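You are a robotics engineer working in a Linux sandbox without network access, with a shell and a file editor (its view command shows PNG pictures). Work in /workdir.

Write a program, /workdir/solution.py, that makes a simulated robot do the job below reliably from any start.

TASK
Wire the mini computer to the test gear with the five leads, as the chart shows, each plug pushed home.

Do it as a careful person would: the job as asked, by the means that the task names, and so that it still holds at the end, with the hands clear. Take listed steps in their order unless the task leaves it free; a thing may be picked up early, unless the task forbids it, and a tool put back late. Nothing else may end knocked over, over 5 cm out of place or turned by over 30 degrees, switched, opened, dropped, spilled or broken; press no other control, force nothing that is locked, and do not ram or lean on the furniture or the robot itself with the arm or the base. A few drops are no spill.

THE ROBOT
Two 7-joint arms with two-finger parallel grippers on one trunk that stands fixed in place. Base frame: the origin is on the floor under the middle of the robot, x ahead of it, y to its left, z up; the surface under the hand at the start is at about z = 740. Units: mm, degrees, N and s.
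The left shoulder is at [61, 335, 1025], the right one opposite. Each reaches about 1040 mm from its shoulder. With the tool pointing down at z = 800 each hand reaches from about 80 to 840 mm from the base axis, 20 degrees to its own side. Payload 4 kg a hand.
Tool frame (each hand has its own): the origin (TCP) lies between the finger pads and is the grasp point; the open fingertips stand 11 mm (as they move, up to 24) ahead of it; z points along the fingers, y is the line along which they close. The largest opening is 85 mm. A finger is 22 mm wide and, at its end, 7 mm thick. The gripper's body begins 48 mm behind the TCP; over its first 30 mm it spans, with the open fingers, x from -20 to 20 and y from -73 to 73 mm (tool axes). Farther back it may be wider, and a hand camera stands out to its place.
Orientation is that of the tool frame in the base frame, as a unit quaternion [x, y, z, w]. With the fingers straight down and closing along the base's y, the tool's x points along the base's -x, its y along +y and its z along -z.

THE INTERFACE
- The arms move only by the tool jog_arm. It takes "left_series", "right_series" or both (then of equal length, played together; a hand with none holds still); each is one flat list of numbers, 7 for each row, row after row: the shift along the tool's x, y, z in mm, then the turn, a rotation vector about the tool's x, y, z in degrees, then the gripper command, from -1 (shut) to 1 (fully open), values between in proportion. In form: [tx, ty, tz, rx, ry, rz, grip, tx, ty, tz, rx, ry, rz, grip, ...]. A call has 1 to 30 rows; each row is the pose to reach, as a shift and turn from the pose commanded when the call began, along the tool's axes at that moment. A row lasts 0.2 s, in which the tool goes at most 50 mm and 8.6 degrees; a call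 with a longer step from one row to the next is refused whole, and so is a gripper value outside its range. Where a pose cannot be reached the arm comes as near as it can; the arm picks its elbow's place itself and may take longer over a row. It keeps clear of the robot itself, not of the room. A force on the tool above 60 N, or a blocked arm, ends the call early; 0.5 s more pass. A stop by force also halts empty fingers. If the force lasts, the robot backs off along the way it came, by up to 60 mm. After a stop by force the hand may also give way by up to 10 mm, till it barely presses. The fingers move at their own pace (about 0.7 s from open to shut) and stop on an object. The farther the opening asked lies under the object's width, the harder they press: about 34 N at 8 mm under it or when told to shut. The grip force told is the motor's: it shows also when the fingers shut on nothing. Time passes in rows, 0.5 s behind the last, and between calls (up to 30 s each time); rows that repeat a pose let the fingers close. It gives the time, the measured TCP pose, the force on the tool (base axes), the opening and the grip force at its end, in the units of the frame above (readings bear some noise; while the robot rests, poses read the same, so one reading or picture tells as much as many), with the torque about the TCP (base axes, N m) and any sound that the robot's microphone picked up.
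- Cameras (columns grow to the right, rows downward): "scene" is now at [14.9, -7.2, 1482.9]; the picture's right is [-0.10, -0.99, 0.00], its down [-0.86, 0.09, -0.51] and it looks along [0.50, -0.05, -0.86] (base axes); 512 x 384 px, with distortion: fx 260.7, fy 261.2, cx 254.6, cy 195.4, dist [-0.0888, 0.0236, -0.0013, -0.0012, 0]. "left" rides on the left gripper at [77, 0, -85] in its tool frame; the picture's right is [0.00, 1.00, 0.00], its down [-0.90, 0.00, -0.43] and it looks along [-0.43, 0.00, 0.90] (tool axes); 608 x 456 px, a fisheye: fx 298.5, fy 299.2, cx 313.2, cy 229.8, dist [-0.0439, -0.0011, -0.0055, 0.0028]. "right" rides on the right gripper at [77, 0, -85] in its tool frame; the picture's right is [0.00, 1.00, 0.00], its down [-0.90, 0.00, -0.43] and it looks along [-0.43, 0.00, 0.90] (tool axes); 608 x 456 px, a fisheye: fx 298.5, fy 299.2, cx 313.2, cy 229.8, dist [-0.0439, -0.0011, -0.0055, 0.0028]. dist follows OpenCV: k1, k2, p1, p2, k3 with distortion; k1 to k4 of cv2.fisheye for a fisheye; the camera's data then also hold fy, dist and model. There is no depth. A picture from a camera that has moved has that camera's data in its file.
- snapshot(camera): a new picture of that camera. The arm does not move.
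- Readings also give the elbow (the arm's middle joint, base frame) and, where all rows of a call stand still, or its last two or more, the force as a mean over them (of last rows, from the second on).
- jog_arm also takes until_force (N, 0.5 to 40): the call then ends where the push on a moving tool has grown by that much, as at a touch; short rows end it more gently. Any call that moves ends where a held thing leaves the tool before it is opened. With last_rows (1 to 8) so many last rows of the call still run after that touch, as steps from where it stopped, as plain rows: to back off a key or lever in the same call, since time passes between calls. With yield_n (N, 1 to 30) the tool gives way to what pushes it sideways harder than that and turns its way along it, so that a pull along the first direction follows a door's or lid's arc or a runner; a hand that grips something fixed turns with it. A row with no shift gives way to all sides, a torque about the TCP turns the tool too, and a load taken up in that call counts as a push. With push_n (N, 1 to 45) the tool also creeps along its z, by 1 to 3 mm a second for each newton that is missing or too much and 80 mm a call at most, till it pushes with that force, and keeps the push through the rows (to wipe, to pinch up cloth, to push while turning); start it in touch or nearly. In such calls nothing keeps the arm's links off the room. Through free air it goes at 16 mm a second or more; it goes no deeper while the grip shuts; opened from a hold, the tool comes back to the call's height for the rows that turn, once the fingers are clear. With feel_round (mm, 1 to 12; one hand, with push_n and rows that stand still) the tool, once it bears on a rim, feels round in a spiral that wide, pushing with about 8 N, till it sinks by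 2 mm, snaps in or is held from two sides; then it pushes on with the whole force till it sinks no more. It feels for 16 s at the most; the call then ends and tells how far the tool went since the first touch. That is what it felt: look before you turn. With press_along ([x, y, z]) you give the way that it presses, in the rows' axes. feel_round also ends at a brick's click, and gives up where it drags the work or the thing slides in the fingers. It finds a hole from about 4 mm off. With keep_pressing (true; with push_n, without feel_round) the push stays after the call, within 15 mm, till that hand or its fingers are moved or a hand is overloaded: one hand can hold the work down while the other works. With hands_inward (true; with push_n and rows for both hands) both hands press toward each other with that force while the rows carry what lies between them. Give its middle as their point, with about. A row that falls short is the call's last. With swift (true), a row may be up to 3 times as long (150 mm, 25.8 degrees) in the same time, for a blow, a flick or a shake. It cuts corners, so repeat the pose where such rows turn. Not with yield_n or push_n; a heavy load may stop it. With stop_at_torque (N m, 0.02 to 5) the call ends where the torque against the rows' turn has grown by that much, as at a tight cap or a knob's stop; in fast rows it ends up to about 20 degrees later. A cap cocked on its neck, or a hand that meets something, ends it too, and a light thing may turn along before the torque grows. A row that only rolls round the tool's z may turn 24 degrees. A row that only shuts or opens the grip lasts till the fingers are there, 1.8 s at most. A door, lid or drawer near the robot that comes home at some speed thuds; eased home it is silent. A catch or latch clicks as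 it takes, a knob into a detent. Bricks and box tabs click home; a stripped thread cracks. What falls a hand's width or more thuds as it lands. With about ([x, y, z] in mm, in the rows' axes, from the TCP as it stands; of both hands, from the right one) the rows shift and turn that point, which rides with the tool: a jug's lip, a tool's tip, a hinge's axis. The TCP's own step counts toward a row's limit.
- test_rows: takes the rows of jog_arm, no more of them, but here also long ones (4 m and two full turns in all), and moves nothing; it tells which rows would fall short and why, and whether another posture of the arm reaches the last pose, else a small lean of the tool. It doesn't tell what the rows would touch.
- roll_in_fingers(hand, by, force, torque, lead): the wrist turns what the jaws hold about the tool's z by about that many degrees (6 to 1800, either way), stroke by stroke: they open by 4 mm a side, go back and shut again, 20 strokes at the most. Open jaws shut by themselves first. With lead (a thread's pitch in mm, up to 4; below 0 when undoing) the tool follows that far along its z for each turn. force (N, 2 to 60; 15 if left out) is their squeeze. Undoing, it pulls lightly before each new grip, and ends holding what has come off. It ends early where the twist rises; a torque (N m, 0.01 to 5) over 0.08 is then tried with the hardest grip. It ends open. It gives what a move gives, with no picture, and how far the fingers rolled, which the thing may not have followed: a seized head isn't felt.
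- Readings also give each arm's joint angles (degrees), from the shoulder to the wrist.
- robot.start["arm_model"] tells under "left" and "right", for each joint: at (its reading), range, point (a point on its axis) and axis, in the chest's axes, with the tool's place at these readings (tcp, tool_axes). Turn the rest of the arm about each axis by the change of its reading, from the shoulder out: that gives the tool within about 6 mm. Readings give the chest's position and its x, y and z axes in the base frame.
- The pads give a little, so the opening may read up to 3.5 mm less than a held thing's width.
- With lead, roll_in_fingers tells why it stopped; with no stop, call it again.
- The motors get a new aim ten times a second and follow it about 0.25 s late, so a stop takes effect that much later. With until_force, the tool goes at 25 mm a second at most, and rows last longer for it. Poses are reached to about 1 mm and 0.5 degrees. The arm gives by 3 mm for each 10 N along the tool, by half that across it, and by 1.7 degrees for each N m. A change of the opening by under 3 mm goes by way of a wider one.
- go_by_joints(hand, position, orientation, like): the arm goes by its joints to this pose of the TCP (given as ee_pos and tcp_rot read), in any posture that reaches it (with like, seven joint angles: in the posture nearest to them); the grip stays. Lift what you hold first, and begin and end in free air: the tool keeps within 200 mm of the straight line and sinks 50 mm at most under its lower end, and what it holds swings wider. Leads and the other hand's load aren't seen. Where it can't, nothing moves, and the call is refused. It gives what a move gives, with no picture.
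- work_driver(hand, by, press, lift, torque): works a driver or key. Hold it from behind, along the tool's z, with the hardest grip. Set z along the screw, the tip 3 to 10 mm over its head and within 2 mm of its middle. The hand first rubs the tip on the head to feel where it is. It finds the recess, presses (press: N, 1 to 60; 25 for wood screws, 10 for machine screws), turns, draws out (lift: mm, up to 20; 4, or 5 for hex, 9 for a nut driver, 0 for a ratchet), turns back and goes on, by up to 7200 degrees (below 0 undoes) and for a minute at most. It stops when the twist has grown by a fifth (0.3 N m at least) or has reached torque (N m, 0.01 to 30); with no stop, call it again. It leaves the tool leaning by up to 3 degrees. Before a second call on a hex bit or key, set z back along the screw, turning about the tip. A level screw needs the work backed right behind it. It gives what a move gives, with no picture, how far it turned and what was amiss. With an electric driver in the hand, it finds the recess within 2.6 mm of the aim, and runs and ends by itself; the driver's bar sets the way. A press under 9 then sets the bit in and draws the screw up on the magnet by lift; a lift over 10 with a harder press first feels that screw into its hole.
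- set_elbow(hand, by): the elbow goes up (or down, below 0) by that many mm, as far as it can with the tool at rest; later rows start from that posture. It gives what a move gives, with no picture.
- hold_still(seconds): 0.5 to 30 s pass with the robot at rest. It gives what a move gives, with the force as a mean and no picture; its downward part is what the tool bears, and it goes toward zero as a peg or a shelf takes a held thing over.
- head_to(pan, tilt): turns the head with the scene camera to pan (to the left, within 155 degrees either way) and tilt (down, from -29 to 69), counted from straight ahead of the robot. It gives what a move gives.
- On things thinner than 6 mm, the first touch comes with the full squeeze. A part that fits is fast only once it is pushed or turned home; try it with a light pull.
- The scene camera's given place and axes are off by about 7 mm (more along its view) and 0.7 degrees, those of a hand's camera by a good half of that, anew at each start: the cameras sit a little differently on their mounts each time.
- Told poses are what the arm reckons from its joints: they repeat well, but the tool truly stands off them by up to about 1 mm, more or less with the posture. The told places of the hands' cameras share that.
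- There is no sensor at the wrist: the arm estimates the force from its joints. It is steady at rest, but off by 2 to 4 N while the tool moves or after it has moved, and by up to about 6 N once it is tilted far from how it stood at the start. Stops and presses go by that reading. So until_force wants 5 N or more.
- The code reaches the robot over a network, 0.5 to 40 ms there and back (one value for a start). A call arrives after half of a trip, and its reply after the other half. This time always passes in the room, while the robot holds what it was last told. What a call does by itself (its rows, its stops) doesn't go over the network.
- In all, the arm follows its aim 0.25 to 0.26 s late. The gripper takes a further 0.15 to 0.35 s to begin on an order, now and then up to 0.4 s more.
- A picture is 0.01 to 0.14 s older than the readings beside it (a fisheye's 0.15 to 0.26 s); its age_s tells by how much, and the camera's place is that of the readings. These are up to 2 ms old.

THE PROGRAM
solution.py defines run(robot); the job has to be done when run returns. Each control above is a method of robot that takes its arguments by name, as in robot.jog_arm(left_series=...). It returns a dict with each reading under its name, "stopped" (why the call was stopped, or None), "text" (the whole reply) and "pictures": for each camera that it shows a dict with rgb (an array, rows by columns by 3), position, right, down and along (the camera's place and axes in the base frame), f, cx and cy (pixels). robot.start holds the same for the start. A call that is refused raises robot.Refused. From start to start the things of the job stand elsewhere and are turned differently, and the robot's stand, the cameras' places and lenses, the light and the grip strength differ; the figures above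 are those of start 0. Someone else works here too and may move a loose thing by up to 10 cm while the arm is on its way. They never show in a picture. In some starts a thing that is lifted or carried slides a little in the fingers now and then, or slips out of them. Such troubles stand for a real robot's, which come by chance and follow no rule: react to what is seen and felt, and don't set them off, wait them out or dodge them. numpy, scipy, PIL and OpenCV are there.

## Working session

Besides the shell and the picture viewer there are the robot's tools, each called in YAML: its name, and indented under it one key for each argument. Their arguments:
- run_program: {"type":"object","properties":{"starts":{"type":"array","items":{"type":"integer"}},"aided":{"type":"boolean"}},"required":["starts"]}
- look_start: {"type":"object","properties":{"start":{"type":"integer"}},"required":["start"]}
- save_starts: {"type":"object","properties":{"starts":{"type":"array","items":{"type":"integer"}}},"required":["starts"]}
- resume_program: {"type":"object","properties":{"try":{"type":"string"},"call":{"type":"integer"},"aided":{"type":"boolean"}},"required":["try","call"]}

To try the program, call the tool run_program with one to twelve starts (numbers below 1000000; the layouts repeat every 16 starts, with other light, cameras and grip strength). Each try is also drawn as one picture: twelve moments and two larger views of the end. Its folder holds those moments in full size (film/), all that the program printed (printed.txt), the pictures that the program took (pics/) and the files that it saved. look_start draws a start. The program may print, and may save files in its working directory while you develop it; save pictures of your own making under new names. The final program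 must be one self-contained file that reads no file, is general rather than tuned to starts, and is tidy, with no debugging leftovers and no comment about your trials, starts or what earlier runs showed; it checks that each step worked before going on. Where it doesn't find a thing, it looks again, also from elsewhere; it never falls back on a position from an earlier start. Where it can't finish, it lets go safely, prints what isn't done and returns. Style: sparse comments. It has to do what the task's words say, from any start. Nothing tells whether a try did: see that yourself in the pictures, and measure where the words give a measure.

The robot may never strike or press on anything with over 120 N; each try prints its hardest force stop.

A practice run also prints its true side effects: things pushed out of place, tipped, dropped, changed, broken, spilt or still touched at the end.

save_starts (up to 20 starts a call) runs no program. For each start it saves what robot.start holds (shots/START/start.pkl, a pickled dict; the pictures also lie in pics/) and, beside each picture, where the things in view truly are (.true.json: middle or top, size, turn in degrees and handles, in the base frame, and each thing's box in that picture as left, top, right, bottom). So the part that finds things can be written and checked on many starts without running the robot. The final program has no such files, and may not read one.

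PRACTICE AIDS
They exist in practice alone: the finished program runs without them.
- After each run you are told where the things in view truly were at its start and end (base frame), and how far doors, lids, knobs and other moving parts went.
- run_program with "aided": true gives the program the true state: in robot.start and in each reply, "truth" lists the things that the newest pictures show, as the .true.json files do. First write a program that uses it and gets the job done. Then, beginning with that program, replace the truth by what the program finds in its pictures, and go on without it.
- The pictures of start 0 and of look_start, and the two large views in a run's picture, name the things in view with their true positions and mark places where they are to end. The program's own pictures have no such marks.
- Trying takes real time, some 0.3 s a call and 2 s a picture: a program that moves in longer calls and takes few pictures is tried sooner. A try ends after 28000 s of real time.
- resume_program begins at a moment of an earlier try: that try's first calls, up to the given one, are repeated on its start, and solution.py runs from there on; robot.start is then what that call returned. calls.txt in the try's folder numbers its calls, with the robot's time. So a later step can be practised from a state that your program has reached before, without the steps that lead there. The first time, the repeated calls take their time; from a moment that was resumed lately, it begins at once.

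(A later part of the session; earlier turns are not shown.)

```bash
cd /workdir && cat dev/p6_plan.py
```

```text
def hand_shape(opening):
    """Points on the outside of fingers, wrist and camera (tool frame)."""
    w, tip = opening / 2, finger_reach(opening)
    knuckle = 64 + 0.21 * w
    zs, ys = np.array([(-78, 45), (-66, knuckle), (-46, knuckle), (tip - 50, min(w + 36, knuckle)), (tip - 37, min(w + 31, knuckle)),
                       (tip - 33, w + 14), (tip - 15, w + 13.5), (tip, w + 8)]).T
    z = np.unique(np.r_[zs, np.arange(-78, tip, 6.0)])
    points = [np.c_[x * np.where(z < -40, 20, 11), y * np.interp(z, zs, ys), z] for x in (-1, 1) for y in (-1, 0, 1)]
    a = np.radians(np.arange(0, 360, 20))
    rings = (-78, 39), (-87, 48), (-87, 56), (-97, 56), (-106, 56), (-122, 42), (-140, 48), (-180, 50)
    points += [np.c_[r * np.cos(a), r * np.sin(a), np.full(len(a), z)] for z, r in rings]
    points.append([(x, y, z) for x in (60, 80, 100) for y in (-24, 0, 24) for z in (-70, -90, -112)])
    return np.concatenate(points)


def clearance(row, poses, opening, spare=None):
    """Least distance of a hand at these poses from the gear, the chart and the plugs that are in."""
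    solids = [(0, lo - 4, 0, 200, hi + 4, top + 1) for lo, hi, top in BOXES] + [(100, -460, 0, 400, 440, 268)]
    for socket in row.sockets:
        if socket.plugged and socket is not spare:
            y, half = row.local(socket.p)[1], socket.kind.width / 2
            solids += [(-socket.kind.length - 2, y - half, 0, 0, y + half, SOCKET_HEIGHT + 7), (-46, y - 3, 0, 0, y + 3, SOCKET_HEIGHT + 2)]
    solids, shape = np.array(solids, float), hand_shape(opening)
    points = row.local(np.concatenate([p + shape @ R.T for p, R in poses]))
    points = points[points[:, 0] > -100, None]
    gaps = np.maximum(np.maximum(solids[:, :3] - points, points - solids[:, 3:]), 0)
    return np.linalg.norm(gaps, axis=-1).min(initial=35.0)


def pinch_pose(point, yaw, lean, width, opening):
    """Hand pose that pinches a thing at a point, with the fingertips just off the table."""
    R = tool(yaw, *lean)
    past = (point[2] - TABLE - 0.5 - 9.5 * abs(R[2, 0]) - (opening / 2 + 3) * abs(R[2, 1])) / -R[2, 2]
    return point + R[:, 2] * (min(past, 7) - finger_reach(width)), R


def full_depth(R):
    """How much lower than that the hand goes for a round thing, which slips from a shallow pinch."""
    return 0.8 + 4.5 * abs(R[2, 1])


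def wrist_side(yaw):
    return 1 if -105 < wrap(yaw - 80) < 115 else -1


def raised(pose, z):
    return np.r_[pose[0][:2], z], pose[1]


class Way:
    """How one arm takes a plug from the table to a socket."""

    LEANS = [(tilt, roll) for roll in (0, 7, -7, 13, -13) for tilt in (10, 15, 4, 19) if tilt + abs(roll) < 29]

    def __init__(self, row, arm, plug, socket, lean, gap, entry=0):
        self.row, self.arm, self.plug, self.socket, self.lean, self.entry = row, arm, plug, socket, lean, entry
        self.opening, self.turning = plug.kind.width + 2 * gap, wrist_side(plug.yaw)
        lean = lean[0] + max(plug.pitch, -18) * (0.6 if plug.pitch < 0 else 1), lean[1]
        self.grasp = p, R = pinch_pose(plug.at([plug.kind.grip, 0, 0]), plug.yaw, lean, plug.kind.width, self.opening)
        self.landing = self.along(entry)
        if plug.kind.round:
            self.grasp = p - full_depth(R) * UP, R
        self.hold(plug, *self.grasp)

    def along(self, distance):
        return self.grasp[0] + distance * frame(self.plug.yaw)[:, 0], self.grasp[1]

    def hold(self, plug, p, R):
        """Note how the plug sits in the hand; the jaws centre and square it."""
        axis = R.T @ plug.R[:, 0]
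        self.held_p = (R.T @ (plug.p - p)) * [1, 0, 1]
        self.held_R = tool(0, np.degrees(np.arctan2(axis[2], -axis[0]))).T

    def held(self, p, R):
        return Plug(self.plug.kind, p + R @ self.held_p, R @ self.held_R)

    def facing(self, gap, rise=0.0):
        """Hand pose with the plug's nose that far in front of the socket."""
        R = self.row.R @ self.held_R.T
        return self.socket.p - self.row.R @ (self.plug.kind.tip + [gap, 0, -rise]) - R @ self.held_p, R

    def carry(self, start):
        """Poses from the table to just above and before the socket, or None."""
        end = self.facing(18, rise=14)
        for z, back in ((820, 85), (830, 130), (870, 110), (940, 110)):
            def drawn_back(pose):
                return raised((pose[0] - self.row.R[:, 0] * max(0, self.row.local(pose[0])[0] + back), pose[1]), z)
            poses = [raised(start, z), drawn_back(start), drawn_back(end), raised(end, z), end]
            steps = between(poses, self.turning, 30, 15)
            if self.arm.reaches(steps) and clearance(self.row, steps, self.plug.kind.width) > 3:
                return poses
        return None

    def fits_socket(self):
        home = self.facing(-self.plug.kind.nose)
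        return self.arm.reaches([home, raised(home, 940)]) and clearance(self.row, [home], self.plug.kind.width, self.socket) > 1.5

    def possible(self):
        shallow = self.plug.kind.round and self.lean[0] + abs(self.lean[1]) > 22
        return (not shallow and self.arm.reaches([self.grasp, self.landing, raised(self.landing, 940)])
                and clearance(self.row, [self.grasp, self.landing], self.opening) > 3
                and self.fits_socket() and self.carry(self.grasp) is not None)


def seated_plug(row, socket):
    return Plug(socket.kind, socket.p - row.R[:, 0] * (socket.kind.length / 2 + 0.5), row.R)


def blank(image, camera, plug, margin, strand=None):
    """Wipe a plug, and its cable if given, out of a camera's map."""
    scale = camera.f[0] / np.linalg.norm(plug.p - camera.pos)
    hull = cv2.convexHull(np.round(camera.project(plug.at(plug.kind.solid))).astype(np.int32))
    cv2.fillConvexPoly(image, hull, 0)
    cv2.polylines(image, [hull], True, 0, round(2 * margin * scale) + 2)
    if strand is not None:
        cv2.polylines(image, [np.round(camera.project(strand)).astype(np.int32)], False, 0, round((4 + 2 * margin) * scale) + 1)
    return image


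def two_views(cameras, images, points):
    """Image values at a grid of points from the nearest camera that shows them, and from the next; NaN if there is none."""
    far = np.array([np.linalg.norm(points - c.pos, axis=-1) + 1000 * ~c.shows(points) for c in cameras])
    order = np.argsort(far, 0)
    values = [np.where(far < 1000, [c.sample(points, image) for c, image in zip(cameras, group)], np.nan) for group in images]
    return [np.take_along_axis(v, order, 0)[k] for k, v in enumerate(values)]


def crowding(row, cameras, points, plug, strand):
    """Which points of the table have something over them, other than this plug and its cable."""
    crowded = np.zeros(points.shape[:2], bool)
    for kind in KINDS:
        sharp = [blank(c.maps[kind].copy(), c, plug, 2, strand if kind in (plug.kind, POWER) else None) for c in cameras]
        layers = [points + 3 * UP]
        sockets = [s.p for s in row.sockets if s.kind is kind and s.plugged]
        if sockets:
            # A cable sags from its socket to the table, so two views have to agree on where it is.
            near = np.min([np.linalg.norm((points - p)[..., :2], axis=-1) for p in sockets], 0)
            sag = np.interp(near, [55, 210], [SOCKET_HEIGHT - 3, 0])[..., None]
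            layers += [layers[0] + share * sag * UP for share in (0.35, 0.6, 0.8, 1.0)]
        wide = [cv2.dilate(c.maps[kind], np.ones((9, 9))) for c in cameras] if sockets else [np.ones_like(sharp[0])] * len(cameras)
        for layer in layers:
            first, second = two_views(cameras, (sharp, wide), layer)
            backed = kind is not POWER or min(cameras, key=lambda c: np.linalg.norm(c.pos - plug.p)).on_table(layer)
            crowded |= (first > 0.5) & ~(second < 0.4) & backed
    return crowded & row.table(points)


def burden(camera, plug, kinds):
    """The share of a plug's length on which a cable of one of these kinds lies."""
    kind, share = plug.kind, 0.0
    for other in kinds:
        side = kind.width / 2 + (-2 if other is POWER else 1)
        points = plug.at(grid([-kind.length / 2, side, kind.height / 2 + 1], [1, 0, 0], [0, -1, 0], kind.length, 2 * side, 1.0))
        if other is not kind:
            share = max(share, np.mean((camera.sample(points, camera.maps[other]) > 0.55).sum(1) > 1))
    return share


class Room:
    """What lies round a plug, and where the fingers can come down to slide onto it."""

    def __init__(self, row, cameras, plug):
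        kind = plug.kind
        local = grid([kind.grip - 46, kind.width / 2 + 14, -kind.height / 2], [1, 0, 0], [0, -1, 0], 92, kind.width + 28, 1.0)
        crowded = crowding(row, cameras, lying(kind, plug.p, plug.yaw).at(local), plug, plug.at([kind.tail, kind.tail - [22, 0, 0]]))
        thick = cv2.morphologyEx(crowded.astype(np.uint8), cv2.MORPH_OPEN, np.ones((8, 6))) > 0
        x, beside = local[..., 0] - kind.grip, np.abs(local[..., 1]) - kind.width / 2
        self.nose_covered = (crowded & (beside < 5) & (x > 11) & (local[..., 0] < kind.tip[0])).sum() > 12
        self.entries = []
        for entry in (0, 8, -8, 16, -16, 24, -24, 32, -32):
            for gap in (4.5, 3.0):
                lanes = (beside < gap + 8) & (beside > -2)
                swept = lanes & (x > min(0, entry) - 12) & (x < max(0, entry) + 12)
                if (crowded & lanes & (np.abs(x - entry) < 12.5)).sum() < 10 and (crowded & swept).sum() < 170 and (thick & swept).sum() < 10:
                    self.entries.append((gap, entry))
        # A stretch of its own lead that hangs along over the plug shows only ahead of the nose.
        ahead = plug.at(grid(kind.tip + [3, 7, 0], [1, 0, 0], [0, -1, 0], 12, 14, 1.0))
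        own = (cameras[0].sample(ahead, cameras[0].maps[kind]) > 0.55) & cameras[0].shows(ahead) & cameras[0].on_table(ahead)
        hung_over = any(s.plugged for s in row.sockets if s.kind is kind) and np.mean(own.sum(1) > 1) > 0.7
        self.entries = [] if hung_over or burden(cameras[0], plug, KINDS) > 0.5 else self.entries[:5]


class Survey:
    """The table as a set of pictures from above shows it."""

    STEP = 1.5

    def __init__(self, row, cameras):
        self.row, self.cameras, self.grid = row, cameras, row.top_grid(self.STEP)
        self.seated, self.loose, self.tops = {}, {}, {}
        for socket in row.sockets:
            if socket.plugged:
                plug = seated_plug(row, socket)
                self.seated[socket] = plug.fit(self.nearest(plug)[:1], (4, 3, 0.3, 0.3, 0.3, 1))
        for socket in self.seated:
            for camera in cameras:
                for kind in (socket.kind, POWER):
                    blank(camera.maps[kind], camera, seated_plug(row, socket), 3)
        for kind in KINDS:
            missing = sum(s.kind is kind and not s.plugged for s in row.sockets)
            self.loose[kind] = find_plugs(kind, cameras, self.grid)[:missing] if missing else []
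        for plug in self.plugs():
            plug.strand, plug.room = follow(plug, self.nearest(plug), 46)[0], Room(row, self.nearest(plug), plug)

    def plugs(self):
        return [plug for kind in KINDS for plug in self.loose[kind]]

    def done(self, kind):
        return all(s.plugged for s in self.row.sockets if s.kind is kind)

    def nearest(self, plug):
        return sorted(self.cameras, key=lambda c: np.linalg.norm(c.pos - plug.p) + 1000 * (not c.shows(plug.p[None])[0]))[:2]

    def top(self, kind):
        """A lead's map as seen from above."""
        if kind not in self.tops:
            points = self.grid + 2 * UP
            seen = np.nan_to_num(two_views(self.cameras, [[c.maps[kind] for c in self.cameras]], points)[0]) * self.row.table(points)
            if kind is POWER:
                # The shadows under other leads look black too.
                seen *= cv2.dilate(np.max([self.top(other) for other in KINDS[1:]], 0), np.ones((7, 7))) < 0.3
            if self.done(kind):
                seen *= sum(np.linalg.norm(points - s.p, axis=-1) for s in self.row.sockets if s.kind is kind) < LEAD_LENGTH + 70
            self.tops[kind] = seen
        return self.tops[kind]

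    def encloses(self, kind, point):
        """Whether a point lies inside the loop of a finished lead."""
        a = np.radians(np.arange(0, 360, 12))
        rays = point + np.arange(0, 400, 1.5)[:, None] * np.c_[np.cos(a), np.sin(a), 0 * a][:, None]
        x, y, _ = np.moveaxis(self.row.local(rays), -1, 0)
        ends = [self.row.local(s.p)[1] for s in self.row.sockets if s.kind is kind]
        walled = (self.read(self.top(kind), rays) > 0.4) | ((np.abs(x + 20) < 20) & (y > min(ends) - 15) & (y < max(ends) + 15))
        return walled.any(1).mean() > 0.82

    def touches(self, kind, points, reach):
        """Whether a lead shows within that many mm of these points."""
        return self.read(cv2.dilate(self.top(kind), np.ones((2 * round(reach / self.STEP) + 1,) * 2)), points).max() > 0.5

    def crossings(self, plug, socket):
        """The finished leads that a plug has to be carried over."""
        def spans(kind):
            return np.prod([self.row.local(s.p)[1] - self.row.local(socket.p)[1] for s in self.row.sockets if s.kind is kind]) < 0
        return {kind for kind in KINDS if self.done(kind) and self.encloses(kind, plug.p) != spans(kind)}

    def read(self, image, points):
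        """Values of a map on the top grid at points."""
        cells = (self.row.local(self.grid[0, 0]) - self.row.local(points))[..., :2] / self.STEP
        return ndimage.map_coordinates(image, np.moveaxis(cells, -1, 0), order=1, mode='nearest')


def hanging_strands(row, kind):
    """About where the two halves of a lead will hang once both its plugs are in."""
    ys = [np.mean(s.places) if s.p is None else row.local(s.p)[1] for s in row.sockets if s.kind is kind]
    depth, t = 40 + np.sqrt(200 ** 2 - np.ptp(ys) ** 2 / 4), np.linspace(0, 1, 45)
    return [row.at(np.c_[-depth * t, np.interp(t, [0.3, 0.6, 1], y + (np.mean(ys) - y) * np.array([0, 0.35, 1])), 0 * t]) for y in ys]


def distance(a, b):
    """Least distance, seen from above, between two sets of points."""
    return np.linalg.norm(np.atleast_2d(a)[:, None, :2] - np.atleast_2d(b)[None, :, :2], axis=-1).min()


def course(plug):
    """Points from a plug's nose along its cable."""
    return np.r_[plug.at([[x, 0, 0] for x in np.arange(plug.kind.tip[0], plug.kind.tail[0], -5)]), plug.strand]


def hindrance(row, first, plug, socket):
    """How much a finished lead of the kind first would be in the way of taking a plug to its socket."""
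    cables, way = hanging_strands(row, first), np.linspace(plug.p, socket.p, 80)
    close = np.interp(row.local(plug.p)[0], [-150, -90], [0, 1])
    crossing = [cable for cable in cables if distance(cable, course(plug)[:-8]) < 7]
    hooks = sum(distance(cable, way) < 7 for cable in crossing)
    covered = np.interp(min(distance(cable, plug.p) for cable in cables), [18, 45], [1.5, 0])
    hemmed = np.interp(min(distance(cable[:10], plug.p) for cable in cables), [45, 80], [2, 0])
    return covered + hemmed + hooks * (1 + 1.5 * close) + len(crossing) * close


def on_top(view, plug, other):
    """Above 0 where a plug and its cable lie over another's, below 0 where they lie under them."""
    points = np.array([p for p in course(plug) if distance(p, course(other)) < 4]).reshape(-1, 3)
    return float(np.sum(view.read(view.top(plug.kind) - view.top(other.kind), points))) if len(points) else 0.0


def paired(row, plugs, sockets):
    """Plugs with the sockets that they reach without a twist in the lead."""
    if len(plugs) == 2:
        left = np.cross(UP, sum(plug.strand[20] - plug.strand[34] for plug in plugs))
        plugs = sorted(plugs, key=lambda plug: plug.strand[28:35].mean(0) @ left)
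    return list(zip(plugs, sorted(sockets, key=lambda s: row.local(s.p)[1])))


class Pull:
    """Moving a lead by its cable: the places (point, heading) that the pinch goes through, and the plugs afterwards."""

    def __init__(self, worth, places, lift, plugs=()):
        self.worth, self.places, self.lift, self.plugs = worth, places, lift, plugs

    def poses(self, row, arm):
        """Side for the wrist and hand poses, or None if there is no room."""
        yaws = np.array([yaw for _, yaw in self.places])
        for turning in sorted((1, -1), key=lambda t: t != arm.turning):
            for lean in ((0, 0), (12, 0), (-12, 0), (0, 9), (0, -9), (24, 0), (-24, 0), (12, 9), (12, -9)):
                for start in sorted((wrap(yaws[0]), wrap(yaws[0] + 180)), key=lambda a: abs(wrap(a - 60 * turning))):
                    wanted = turning * (wrap(start - 90 * turning) + 90 * turning + yaws - yaws[0])
                    within = np.clip(wanted, -24, 194)
                    if within[0] != wanted[0] or np.abs(within - wanted).max() > 30:
                        continue
                    low = [pinch_pose(p, turning * yaw, lean, 4, 14) for (p, _), yaw in zip(self.places, within)]
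                    z = low[0][0][2]
                    poses = [low[0], *(raised(pose, z + self.lift) for pose in low), raised(low[-1], z + 4)]
                    if (clearance(row, low[:1], 14) > 3 and arm.reaches(poses + [raised(low[0], 940), raised(low[-1], 940)])
                            and clearance(row, between(poses, turning, 20, 10), 14) > 3):
                        return turning, poses
        return None


def pulls(view, plug, twin):
    """Ways to move a plug by its cable. The crease keeps its place on the cable, so one half of a lead
    swings about it; a lead with a loose twin can also be drawn by the crease, both plugs trailing."""
    row, kind, strand = view.row, plug.kind, plug.strand
    free = ndimage.distance_transform_edt(~crowding(row, view.cameras, view.grid, plug, strand)) * view.STEP
    margin = ndimage.distance_transform_edt(row.table(view.grid)) * view.STEP
    own, pivot = cv2.dilate(view.top(kind), np.ones((3, 3))), strand[38]
    others = [course(other)[:7] for other in view.plugs() if other is not plug]
    fixed = np.concatenate([np.full((1, 3), 1e4)] + [c for k in KINDS if view.done(k) for c in hanging_strands(row, k)])

    def openness(after):
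        body = after.at([[x, 0, 0] for x in (kind.grip - 12, kind.grip, kind.grip + 12, kind.tip[0])])
        edge = view.read(margin, body).min()
        return min(view.read(free, body).min() - kind.width / 2, 20) + 0.2 * min(edge, 60) - 100 * (edge < 14)

    options = []
    for k in range(2, 45, 2):
        p, yaw = strand[k], heading(strand[k - 2] - strand[k + 2])
        spare = min(view.read(free, p + grid([-12, 10, 0], [1, 0, 0], [0, -1, 0], 24, 20, 2.0) @ frame(yaw).T).min(), 6)
        if view.read(own, strand[k - 1:k + 2]).min() < 0.35 or spare < 1:
            continue
        for angle in (10, -10, 16, -16, 23, -23, 31, -31, 40, -40, 50, -50, 62, -62) if k < 28 else ():
            arc = np.array([pivot + (p - pivot) @ frame(angle * t).T for t in np.linspace(0, 1, 9)])
            ahead = heading(arc[-1] - pivot)
            after = lying(kind, arc[-1] + (5 * k - kind.tail[0]) * frame(ahead)[:, 0], ahead)
            swept = np.linspace(plug.p, after.p, 12)[3:]
            worth = (openness(after) + spare - 0.6 * k - 0.1 * abs(angle) - 6 * (view.read(free, arc[2:]).min() < 8)
                     - 15 * sum(distance(swept, other) < kind.width for other in others) - 20 * (distance(after.p, plug.p) < 28))
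            turned = wrap(ahead - yaw)
            options.append(Pull(worth, [(p, yaw), (arc[4], yaw + turned / 2), (arc[-1], yaw + turned)], 16 + 1.5 * k, [after]))
        if twin is None or k < 30:
            continue
        middle = (plug.at(kind.tail) + twin.at(kind.tail)) / 2 * [1, 1, 0] + p[2] * UP
        course_now = heading(middle - strand[42])
        for course_then in row.yaw + np.sign(wrap(course_now - row.yaw)) * np.array([20, 35, 50, 62, 75, 88]):
            for back in (30, 60, 90, 120, 160):
                angle, ahead = wrap(course_then - course_now), frame(course_then)[:, 0]
                places = [(middle + (p - middle) @ frame(angle * t).T - s * back * ahead, yaw + angle * t)
                          for t, s in ((0, 0), (0.5, 0.15), (0.9, 0.5), (1, 1))]
                after = [lying(kind, q.at(kind.tail) - (back + kind.tail[0]) * ahead, course_then) for q in (plug, twin)]
                track = np.concatenate([np.linspace(a[0], b[0], 12) for a, b in zip(places, places[1:])])
                worth = (min(map(openness, after)) + spare - 0.3 * abs(k - 42) - 0.03 * back - 0.05 * abs(angle) - 25 * (distance(track, fixed) < 12)
                         - 100 * (view.read(margin, np.array([places[-1][0], middle - (back + 200) * ahead])).min() < 12))
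                options.append(Pull(worth, places, 45, after))
    return options


def cable_offset(camera, kind, spot, axes):
    """How far to the left of a spot a cable runs, about along the x of these axes; None if none does."""
    points = spot + grid([-7, -26, 0], [1, 0, 0], [0, 1, 0], 14, 52, 0.5) @ axes.T
    across, shown = np.linspace(-26, 26, points.shape[1]), camera.shows(points) & camera.table(points)
    strip = (camera.sample(points, camera.maps[kind]) * shown).sum(0) / np.maximum(shown.sum(0), 10)
    strip = ndimage.gaussian_filter1d(strip, 3) * (1 - np.abs(across) / 60)
    return across[np.argmax(strip)] if strip.max() > 0.27 else None


def stretches(view, kind):
    """Points on a lead, its heading there, and whether other leads leave room for the fingers."""
    others = cv2.dilate(np.max([view.top(k) for k in KINDS if k is not kind], 0), np.ones((19, 19))) > 0.5
    smooth = cv2.GaussianBlur(view.top(kind), (0, 0), 1.2)
    slope = cv2.Sobel(smooth, -1, 0, 1) + 1j * cv2.Sobel(smooth, -1, 1, 0)
    grain = ndimage.gaussian_filter(slope ** 2, 3)
    ridge = (smooth > 0.35) & (smooth > 0.9 * cv2.dilate(smooth, np.ones((3, 3))))
    ridge &= np.abs(grain) > 0.6 * ndimage.gaussian_filter(np.abs(slope) ** 2, 3)
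    return [(view.grid[cell] + 2 * UP, view.row.yaw + np.degrees(np.angle(grain[cell])) / 2 + 90, not others[cell])
            for cell in map(tuple, np.argwhere(ridge)[::5])]


def drags(view, kind):
    """Ways to draw any free stretch of a lead toward the middle of the table."""
    anchors = [s.p for s in view.row.sockets if s.kind is kind and s.plugged]
    options = []
    for (p, yaw, free), side in product(stretches(view, kind), (-60, 60)):
        near_plug = any(distance(p, plug.strand[:24]) < 8 for plug in view.loose[kind])
        x, y, _ = view.row.local(p)
        end = view.row.at([np.clip(-160, x - 80, x + 80), np.clip(y + side, -380, 360), 2])
        if free and all(170 * (not near_plug) < distance(p, a) < LEAD_LENGTH - 60 and distance(end, a) < max(200, distance(p, a)) for a in anchors):
            options.append(Pull(-20.0 if near_plug else -30.0, [(p, yaw), (end, yaw)], 40))
    return options


def swings(view, kind, covered):
    """Ways to lay a finished lead's loop aside, so that it is off the plugs of the covered lead."""
    row = view.row
    anchors = sorted((s.p - 40 * row.R[:, 0] for s in row.sockets if s.kind is kind), key=lambda p: row.local(p)[1])
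    spots = [spot for spot in stretches(view, kind) if max(distance(spot[0], a) for a in anchors) < 240]
    tip = min((p for p, _, _ in spots), key=lambda p: row.local(p)[0], default=None)
    options = []
    for (p, yaw, free), angle in product(spots, (-42, -34, -26, -18, 18, 26, 34, 42)):
        if free and distance(p, tip) < 70 and row.local(p)[0] < -125:
            pivot = anchors[angle > 0] * [1, 1, 0] + p[2] * UP
            places = [(pivot + (p - pivot) @ frame(angle * t).T, yaw + 0.6 * angle * t) for t in (0, 0.5, 1)]
            corners = [*anchors, places[-1][0], pivot + (tip - pivot) @ frame(0.7 * angle).T]
            loop = cv2.convexHull(np.array(corners, np.float32)[:, :2].copy())
            gaps = np.array([[-cv2.pointPolygonTest(loop, tuple(q[:2]), True) for q in course(plug)[:36:2]] for plug in view.plugs()])
            if gaps[[plug.kind is covered for plug in view.plugs()], :5].min() > 8:
                worth = min(gaps[:, :5].min(), 45) - (gaps < 0).sum() - 0.2 * distance(p, tip) - 0.1 * abs(angle)
                options.append(Pull(worth, places, 35))
    return options
```

```bash
cd /workdir && cat dev/p1_core.py dev/p2_arm.py dev/ev.sh; ls; ls tries 2>/dev/null | tail -5
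```

```text
"""Wire the mini computer to the test gear with five leads."""
from itertools import combinations, permutations, product

import cv2
import numpy as np
from scipy import ndimage
from scipy.optimize import least_squares
from scipy.spatial.transform import Rotation

TABLE = 740.0
UP = np.array([0.0, 0.0, 1.0])

# Nominal place and axes of a hand camera in the tool frame.
MOUNT = np.array([77.0, 0.0, -85.0]), np.array([[0, -0.90283, -0.43], [1, 0, 0], [0, -0.43, 0.90283]])


def turn(vector):
    return Rotation.from_rotvec(vector, degrees=True).as_matrix()


def turn_between(a, b):
    """Rotation vector (degrees, in a's axes) that takes frame a to frame b."""
    return Rotation.from_matrix(a.T @ b).as_rotvec(degrees=True)


def frame(yaw, pitch=0.0, roll=0.0):
    """Axes of a plug: x to its nose, z up; pitch lifts the nose."""
    return turn([0, 0, yaw]) @ turn([0, -pitch, 0]) @ turn([roll, 0, 0])


def tool(yaw, tilt=0.0, roll=0.0):
    """Hand pointing down, its camera behind the heading; tilt leans the fingertips forward."""
    return frame(yaw, 0, roll) @ turn([0, -tilt, 0]) @ np.diag([-1.0, 1.0, -1.0])


def angles(R):
    """Yaw, tilt and roll of a hand."""
    yaw, roll, tilt = Rotation.from_matrix(R @ np.diag([-1.0, 1.0, -1.0])).as_euler('ZXY', degrees=True)
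    return np.array([yaw, -tilt, roll])


def wrap(angle):
    return (angle + 180.0) % 360.0 - 180.0


def heading(v):
    return float(np.degrees(np.arctan2(v[1], v[0])))


def unit(v):
    return v / (np.linalg.norm(v, axis=-1, keepdims=True) + 1e-12)


def grid(corner, down, right, height, width, step):
    """Points of a flat raster in space."""
    rows, columns = np.mgrid[:int(height / step) + 1, :int(width / step) + 1] * step
    return np.array(corner, float) + rows[..., None] * np.array(down, float) + columns[..., None] * np.array(right, float)


def finger_reach(opening):
    """How far the fingertips stand ahead of the TCP."""
    return np.sqrt(57.15 ** 2 - (opening / 2 - 5.5) ** 2) - 32.0


class Camera:
    def __init__(self, picture):
        self.rgb = picture['rgb']
        self.pos = np.array(picture['position'], float)
        u, _, vt = np.linalg.svd(np.array([picture['right'], picture['down'], picture['along']], float).T)
        self.R = u @ vt
        self.f = np.array([picture['f'], picture.get('fy', picture['f'])])
        self.c = np.array([picture['cx'], picture['cy']])
        self.k = np.array(picture['dist'], float)
        self.fisheye = picture['model'] == 'fisheye'

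    def pixels(self, q):
        """Pixels of points given in the camera's own axes."""
        k = self.k
        if self.fisheye:
            r = np.hypot(q[..., 0], q[..., 1]) + 1e-9
            t = np.minimum(np.arctan2(r, q[..., 2]), 1.5)
            s = t * t
            return q[..., :2] * (t * (1 + s * (k[0] + s * (k[1] + s * (k[2] + s * k[3])))) / r)[..., None] * self.f + self.c
        z = np.maximum(q[..., 2], 1.0)
        x, y = q[..., 0] / z, q[..., 1] / z
        s = x * x + y * y
        g = 1 + s * (k[0] + s * (k[1] + s * k[4]))
        return np.stack([x * g + 2 * k[2] * x * y + k[3] * (s + 2 * x * x),
                         y * g + k[2] * (s + 2 * y * y) + 2 * k[3] * x * y], -1) * self.f + self.c

    def project(self, points):
        return self.pixels((np.asarray(points, float) - self.pos) @ self.R)

    def shows(self, points):
        """Which points are inside a hand camera's picture and not behind the fingers."""
        q = (np.asarray(points, float) - self.pos) @ self.R
        px = self.pixels(q)
        inside = ((px > 3) & (px < np.array(self.rgb.shape[1::-1]) - 4)).all(-1) & (q[..., 2] > 0.55 * np.linalg.norm(q, axis=-1))
        p, R = self.hand
        eye, ray = (self.pos - p) @ R, q @ (self.R.T @ R)
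        at = eye + ray * ((eye[0] - 11) / np.maximum(-ray[..., :1], 1e-3))
        side = np.abs(at[..., 1]) - self.opening / 2
        return inside & ((at[..., 2] > finger_reach(self.opening) + 2 - 0.7 * np.maximum(side - 20, 0)) | ((side < 1) & (at[..., 2] > -12)))

    def on_table(self, points):
        """Which points have the free table behind them."""
        ray = np.asarray(points, float) - self.pos
        return self.table(self.pos + ray * ((TABLE - self.pos[2]) / ray[..., 2:]))

    def sample(self, points, image=None):
        """Picture values at a 2-D grid of points in space."""
        px = self.project(points).astype(np.float32)
        image = self.rgb if image is None else image
        return cv2.remap(image, px[..., 0], px[..., 1], cv2.INTER_LINEAR)


def between(poses, turning, step, angle):
    """Poses (position, axes) in short steps along a way; turning is the side to which the wrist has room."""
    stops = [np.r_[p, angles(R)] for p, R in poses]
    for stop in stops:
        stop[3] = wrap(stop[3] - 90 * turning) + 90 * turning
    out = []
    for a, b in zip(stops, stops[1:]):
        n = max(1, int(np.ceil(max(np.linalg.norm((b - a)[:3]) / step, np.linalg.norm((b - a)[3:]) / angle))))
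        out += [a + (b - a) * k / n for k in range(1, n + 1)]
    return [(v[:3], tool(*v[3:])) for v in out]


class Arm:
    """One arm: readings, moves in the base frame, and pictures with the camera's mount corrected."""

    PLAIN = [-20, 35, -60, 110, 50, 60, 90]
    FLIPPED = [-20, 35, -60, 110, -130, -60, -40]

    def __init__(self, robot, side):
        self.robot, self.side = robot, side
        self.sign = 1 if side == 'left' else -1
        self.shoulder = np.array([61.0, 335 * self.sign, 1025])
        self.mount, self.bias, self.turning, self.pops = MOUNT, np.zeros(3), 1, 0
        self.read(robot.start)
        told = self.R.T @ (robot.start['pictures'][side]['position'] - self.p)
        self.told_mount = np.array([76.8, 0.0, told[2]])
        self.opening = 85.0

    def read(self, reply):
        self.reply = reply
        self.p = np.array(reply[self.side + '_ee_pos']) + self.bias
        self.R = Rotation.from_quat(reply[self.side + '_tcp_rot']).as_matrix()
        self.q = np.array(reply[self.side + '_joint angles'])
        self.force = np.array(reply[self.side + '_wrist_force'])
        self.width = reply[self.side + '_width']
        self.pops += self.heard('pop')

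    def heard(self, *sounds):
        return sum(line.count(s) for line in self.reply.get('text', '').split('\n') if line.startswith('heard') for s in sounds)

    def holds(self, kind):
        return abs(self.width - kind.width) < 1.5

    def reaches(self, poses):
        return all(262 < np.linalg.norm(p - 309.5 * R[:, 2] - self.shoulder) < 700 for p, R in poses)

    def jog(self, steps, opening=None, **options):
        """Play steps (shift in base axes, turn in tool axes), all counted from the present pose."""
        self.opening = self.opening if opening is None else opening
        grip = float(np.clip(self.opening / 42.5 - 1, -1, 1))
        rows = [float(v) for shift, rot in steps for v in (*(self.R.T @ shift), *rot, grip)]
        self.read(self.robot.jog_arm(**{self.side + '_series': rows}, **options))
        return not self.reply['stopped'] and 'out of reach' not in self.reply['text']

    def move(self, *poses, opening=None, step=42.0, angle=7.5, settle=0, **options):
        """Go through poses in straight lines. False if stopped or short."""
        todo = between([(self.p, self.R), *poses], self.turning, step, angle)
        todo += todo[-1:] * settle
        while todo:
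            n = 1
            while n < min(len(todo), 30) and np.linalg.norm(turn_between(self.R, todo[n][1])) < 150:
                n += 1
            if not self.jog([(p - self.p, turn_between(self.R, R)) for p, R in todo[:n]], opening, **options):
                return False
            todo = todo[n:]
        return True

    def shift(self, by, opening=None, step=20.0, settle=0, **options):
        by = np.array(by, float)
        n = int(np.clip(np.ceil(np.linalg.norm(by) / step), 1, 30 - settle))
        return self.jog([(by * min(k, n) / n, (0, 0, 0)) for k in range(1, n + settle + 1)], opening, **options)

    def set_opening(self, opening):
        return self.shift([0, 0, 0], opening=opening)

    def stay(self, **options):
        return self.shift([0, 0, 0], settle=2, **options)

    def in_posture(self, turning):
        flipped = turning != self.sign
        return (self.q[5] < 0) == flipped and self.q[1] > 5 and self.q[2] < 0 and abs(self.q[4] + 40) < 175 and abs(self.q[6]) < 165

    def take_posture(self, turning):
        """Put the wrist so that it has room to turn to the left (1) or right (-1). Starts in free air."""
        like = self.PLAIN if turning == self.sign else self.FLIPPED
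        for x, y, z, tilt in ((420, 330, 1100, 10), (400, 430, 1080, 25), (380, 400, 1120, 0), (450, 520, 1120, 45), (420, 330, 1100, 10)):
            if self.in_posture(turning):
                break
            p, R = np.array([x, y * self.sign, z], float), tool(0, tilt)
            self.move((p, R))
            try:
                self.read(self.robot.go_by_joints(hand=self.side, position=[float(v) for v in p], like=like,
                                                  orientation=Rotation.from_matrix(R).as_quat().tolist()))
            except self.robot.Refused as refusal:
                log('refused', self.side, tilt, self.q, refusal)
        self.turning = self.sign if self.q[5] > 0 else -self.sign
        return self.turning == turning

    def look(self):
        camera = Camera(self.robot.snapshot(camera=self.side)['pictures'][self.side])
        # The picture's pose is steadier than the tool's reading, so the latter is tied to it.
        R = camera.R @ MOUNT[1].T
        p = camera.pos - R @ self.told_mount
        self.bias = self.bias + 0.5 * (p - self.p)
        camera.hand = self.p, self.R = p, R
        camera.opening = float(np.clip(self.width, 0, 85))
        return self.correct(camera)

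    def correct(self, camera):
        p, R = camera.hand
        camera.pos, camera.R = p + R @ self.mount[0], R @ self.mount[1]
        return camera
#!/bin/bash
# compact event log: ev.sh RUNDIR [from] [to]
python3 - "$@" <<'PY'
import sys,glob,re
d=glob.glob('/workdir/runs/'+sys.argv[1])[0];a=int(sys.argv[2]) if len(sys.argv)>2 else 0;b=int(sys.argv[3]) if len(sys.argv)>3 else 1e9
full=len(sys.argv)>2
for l in open(d+'/out.txt'):
    m=re.match(r'\[(\d+)\] (.*)',l)
    if not m or not a<=int(m[1])<=b:continue
    t=re.sub(r' +',' ',m[2]).replace('[ ','[').replace(' ]',']').replace("'it sank and bears again, or is held from two sides'",'sank').replace('first touch: ','')
    w=t.split()[0]
    if not full:
        if w in('survey','seated','order','close','held','cable','posture','blue','mount','computer','test','bench','network','backup','sockets','socket','ways','slopes'):continue
        if w=='shut' and abs(float(t.split(')')[1].split()[1]))<1.2:continue
        if w=='carried' and 'True' in t and t.endswith('[]'):continue
        if w=='push' and 'snap' in t:continue
    elif w in('seated',) and len(sys.argv)<5:continue
    print(m[1],t[:230])
PY
build.sh
dev
final.sh
pics
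runs
shots
solution.py
start0
view
```

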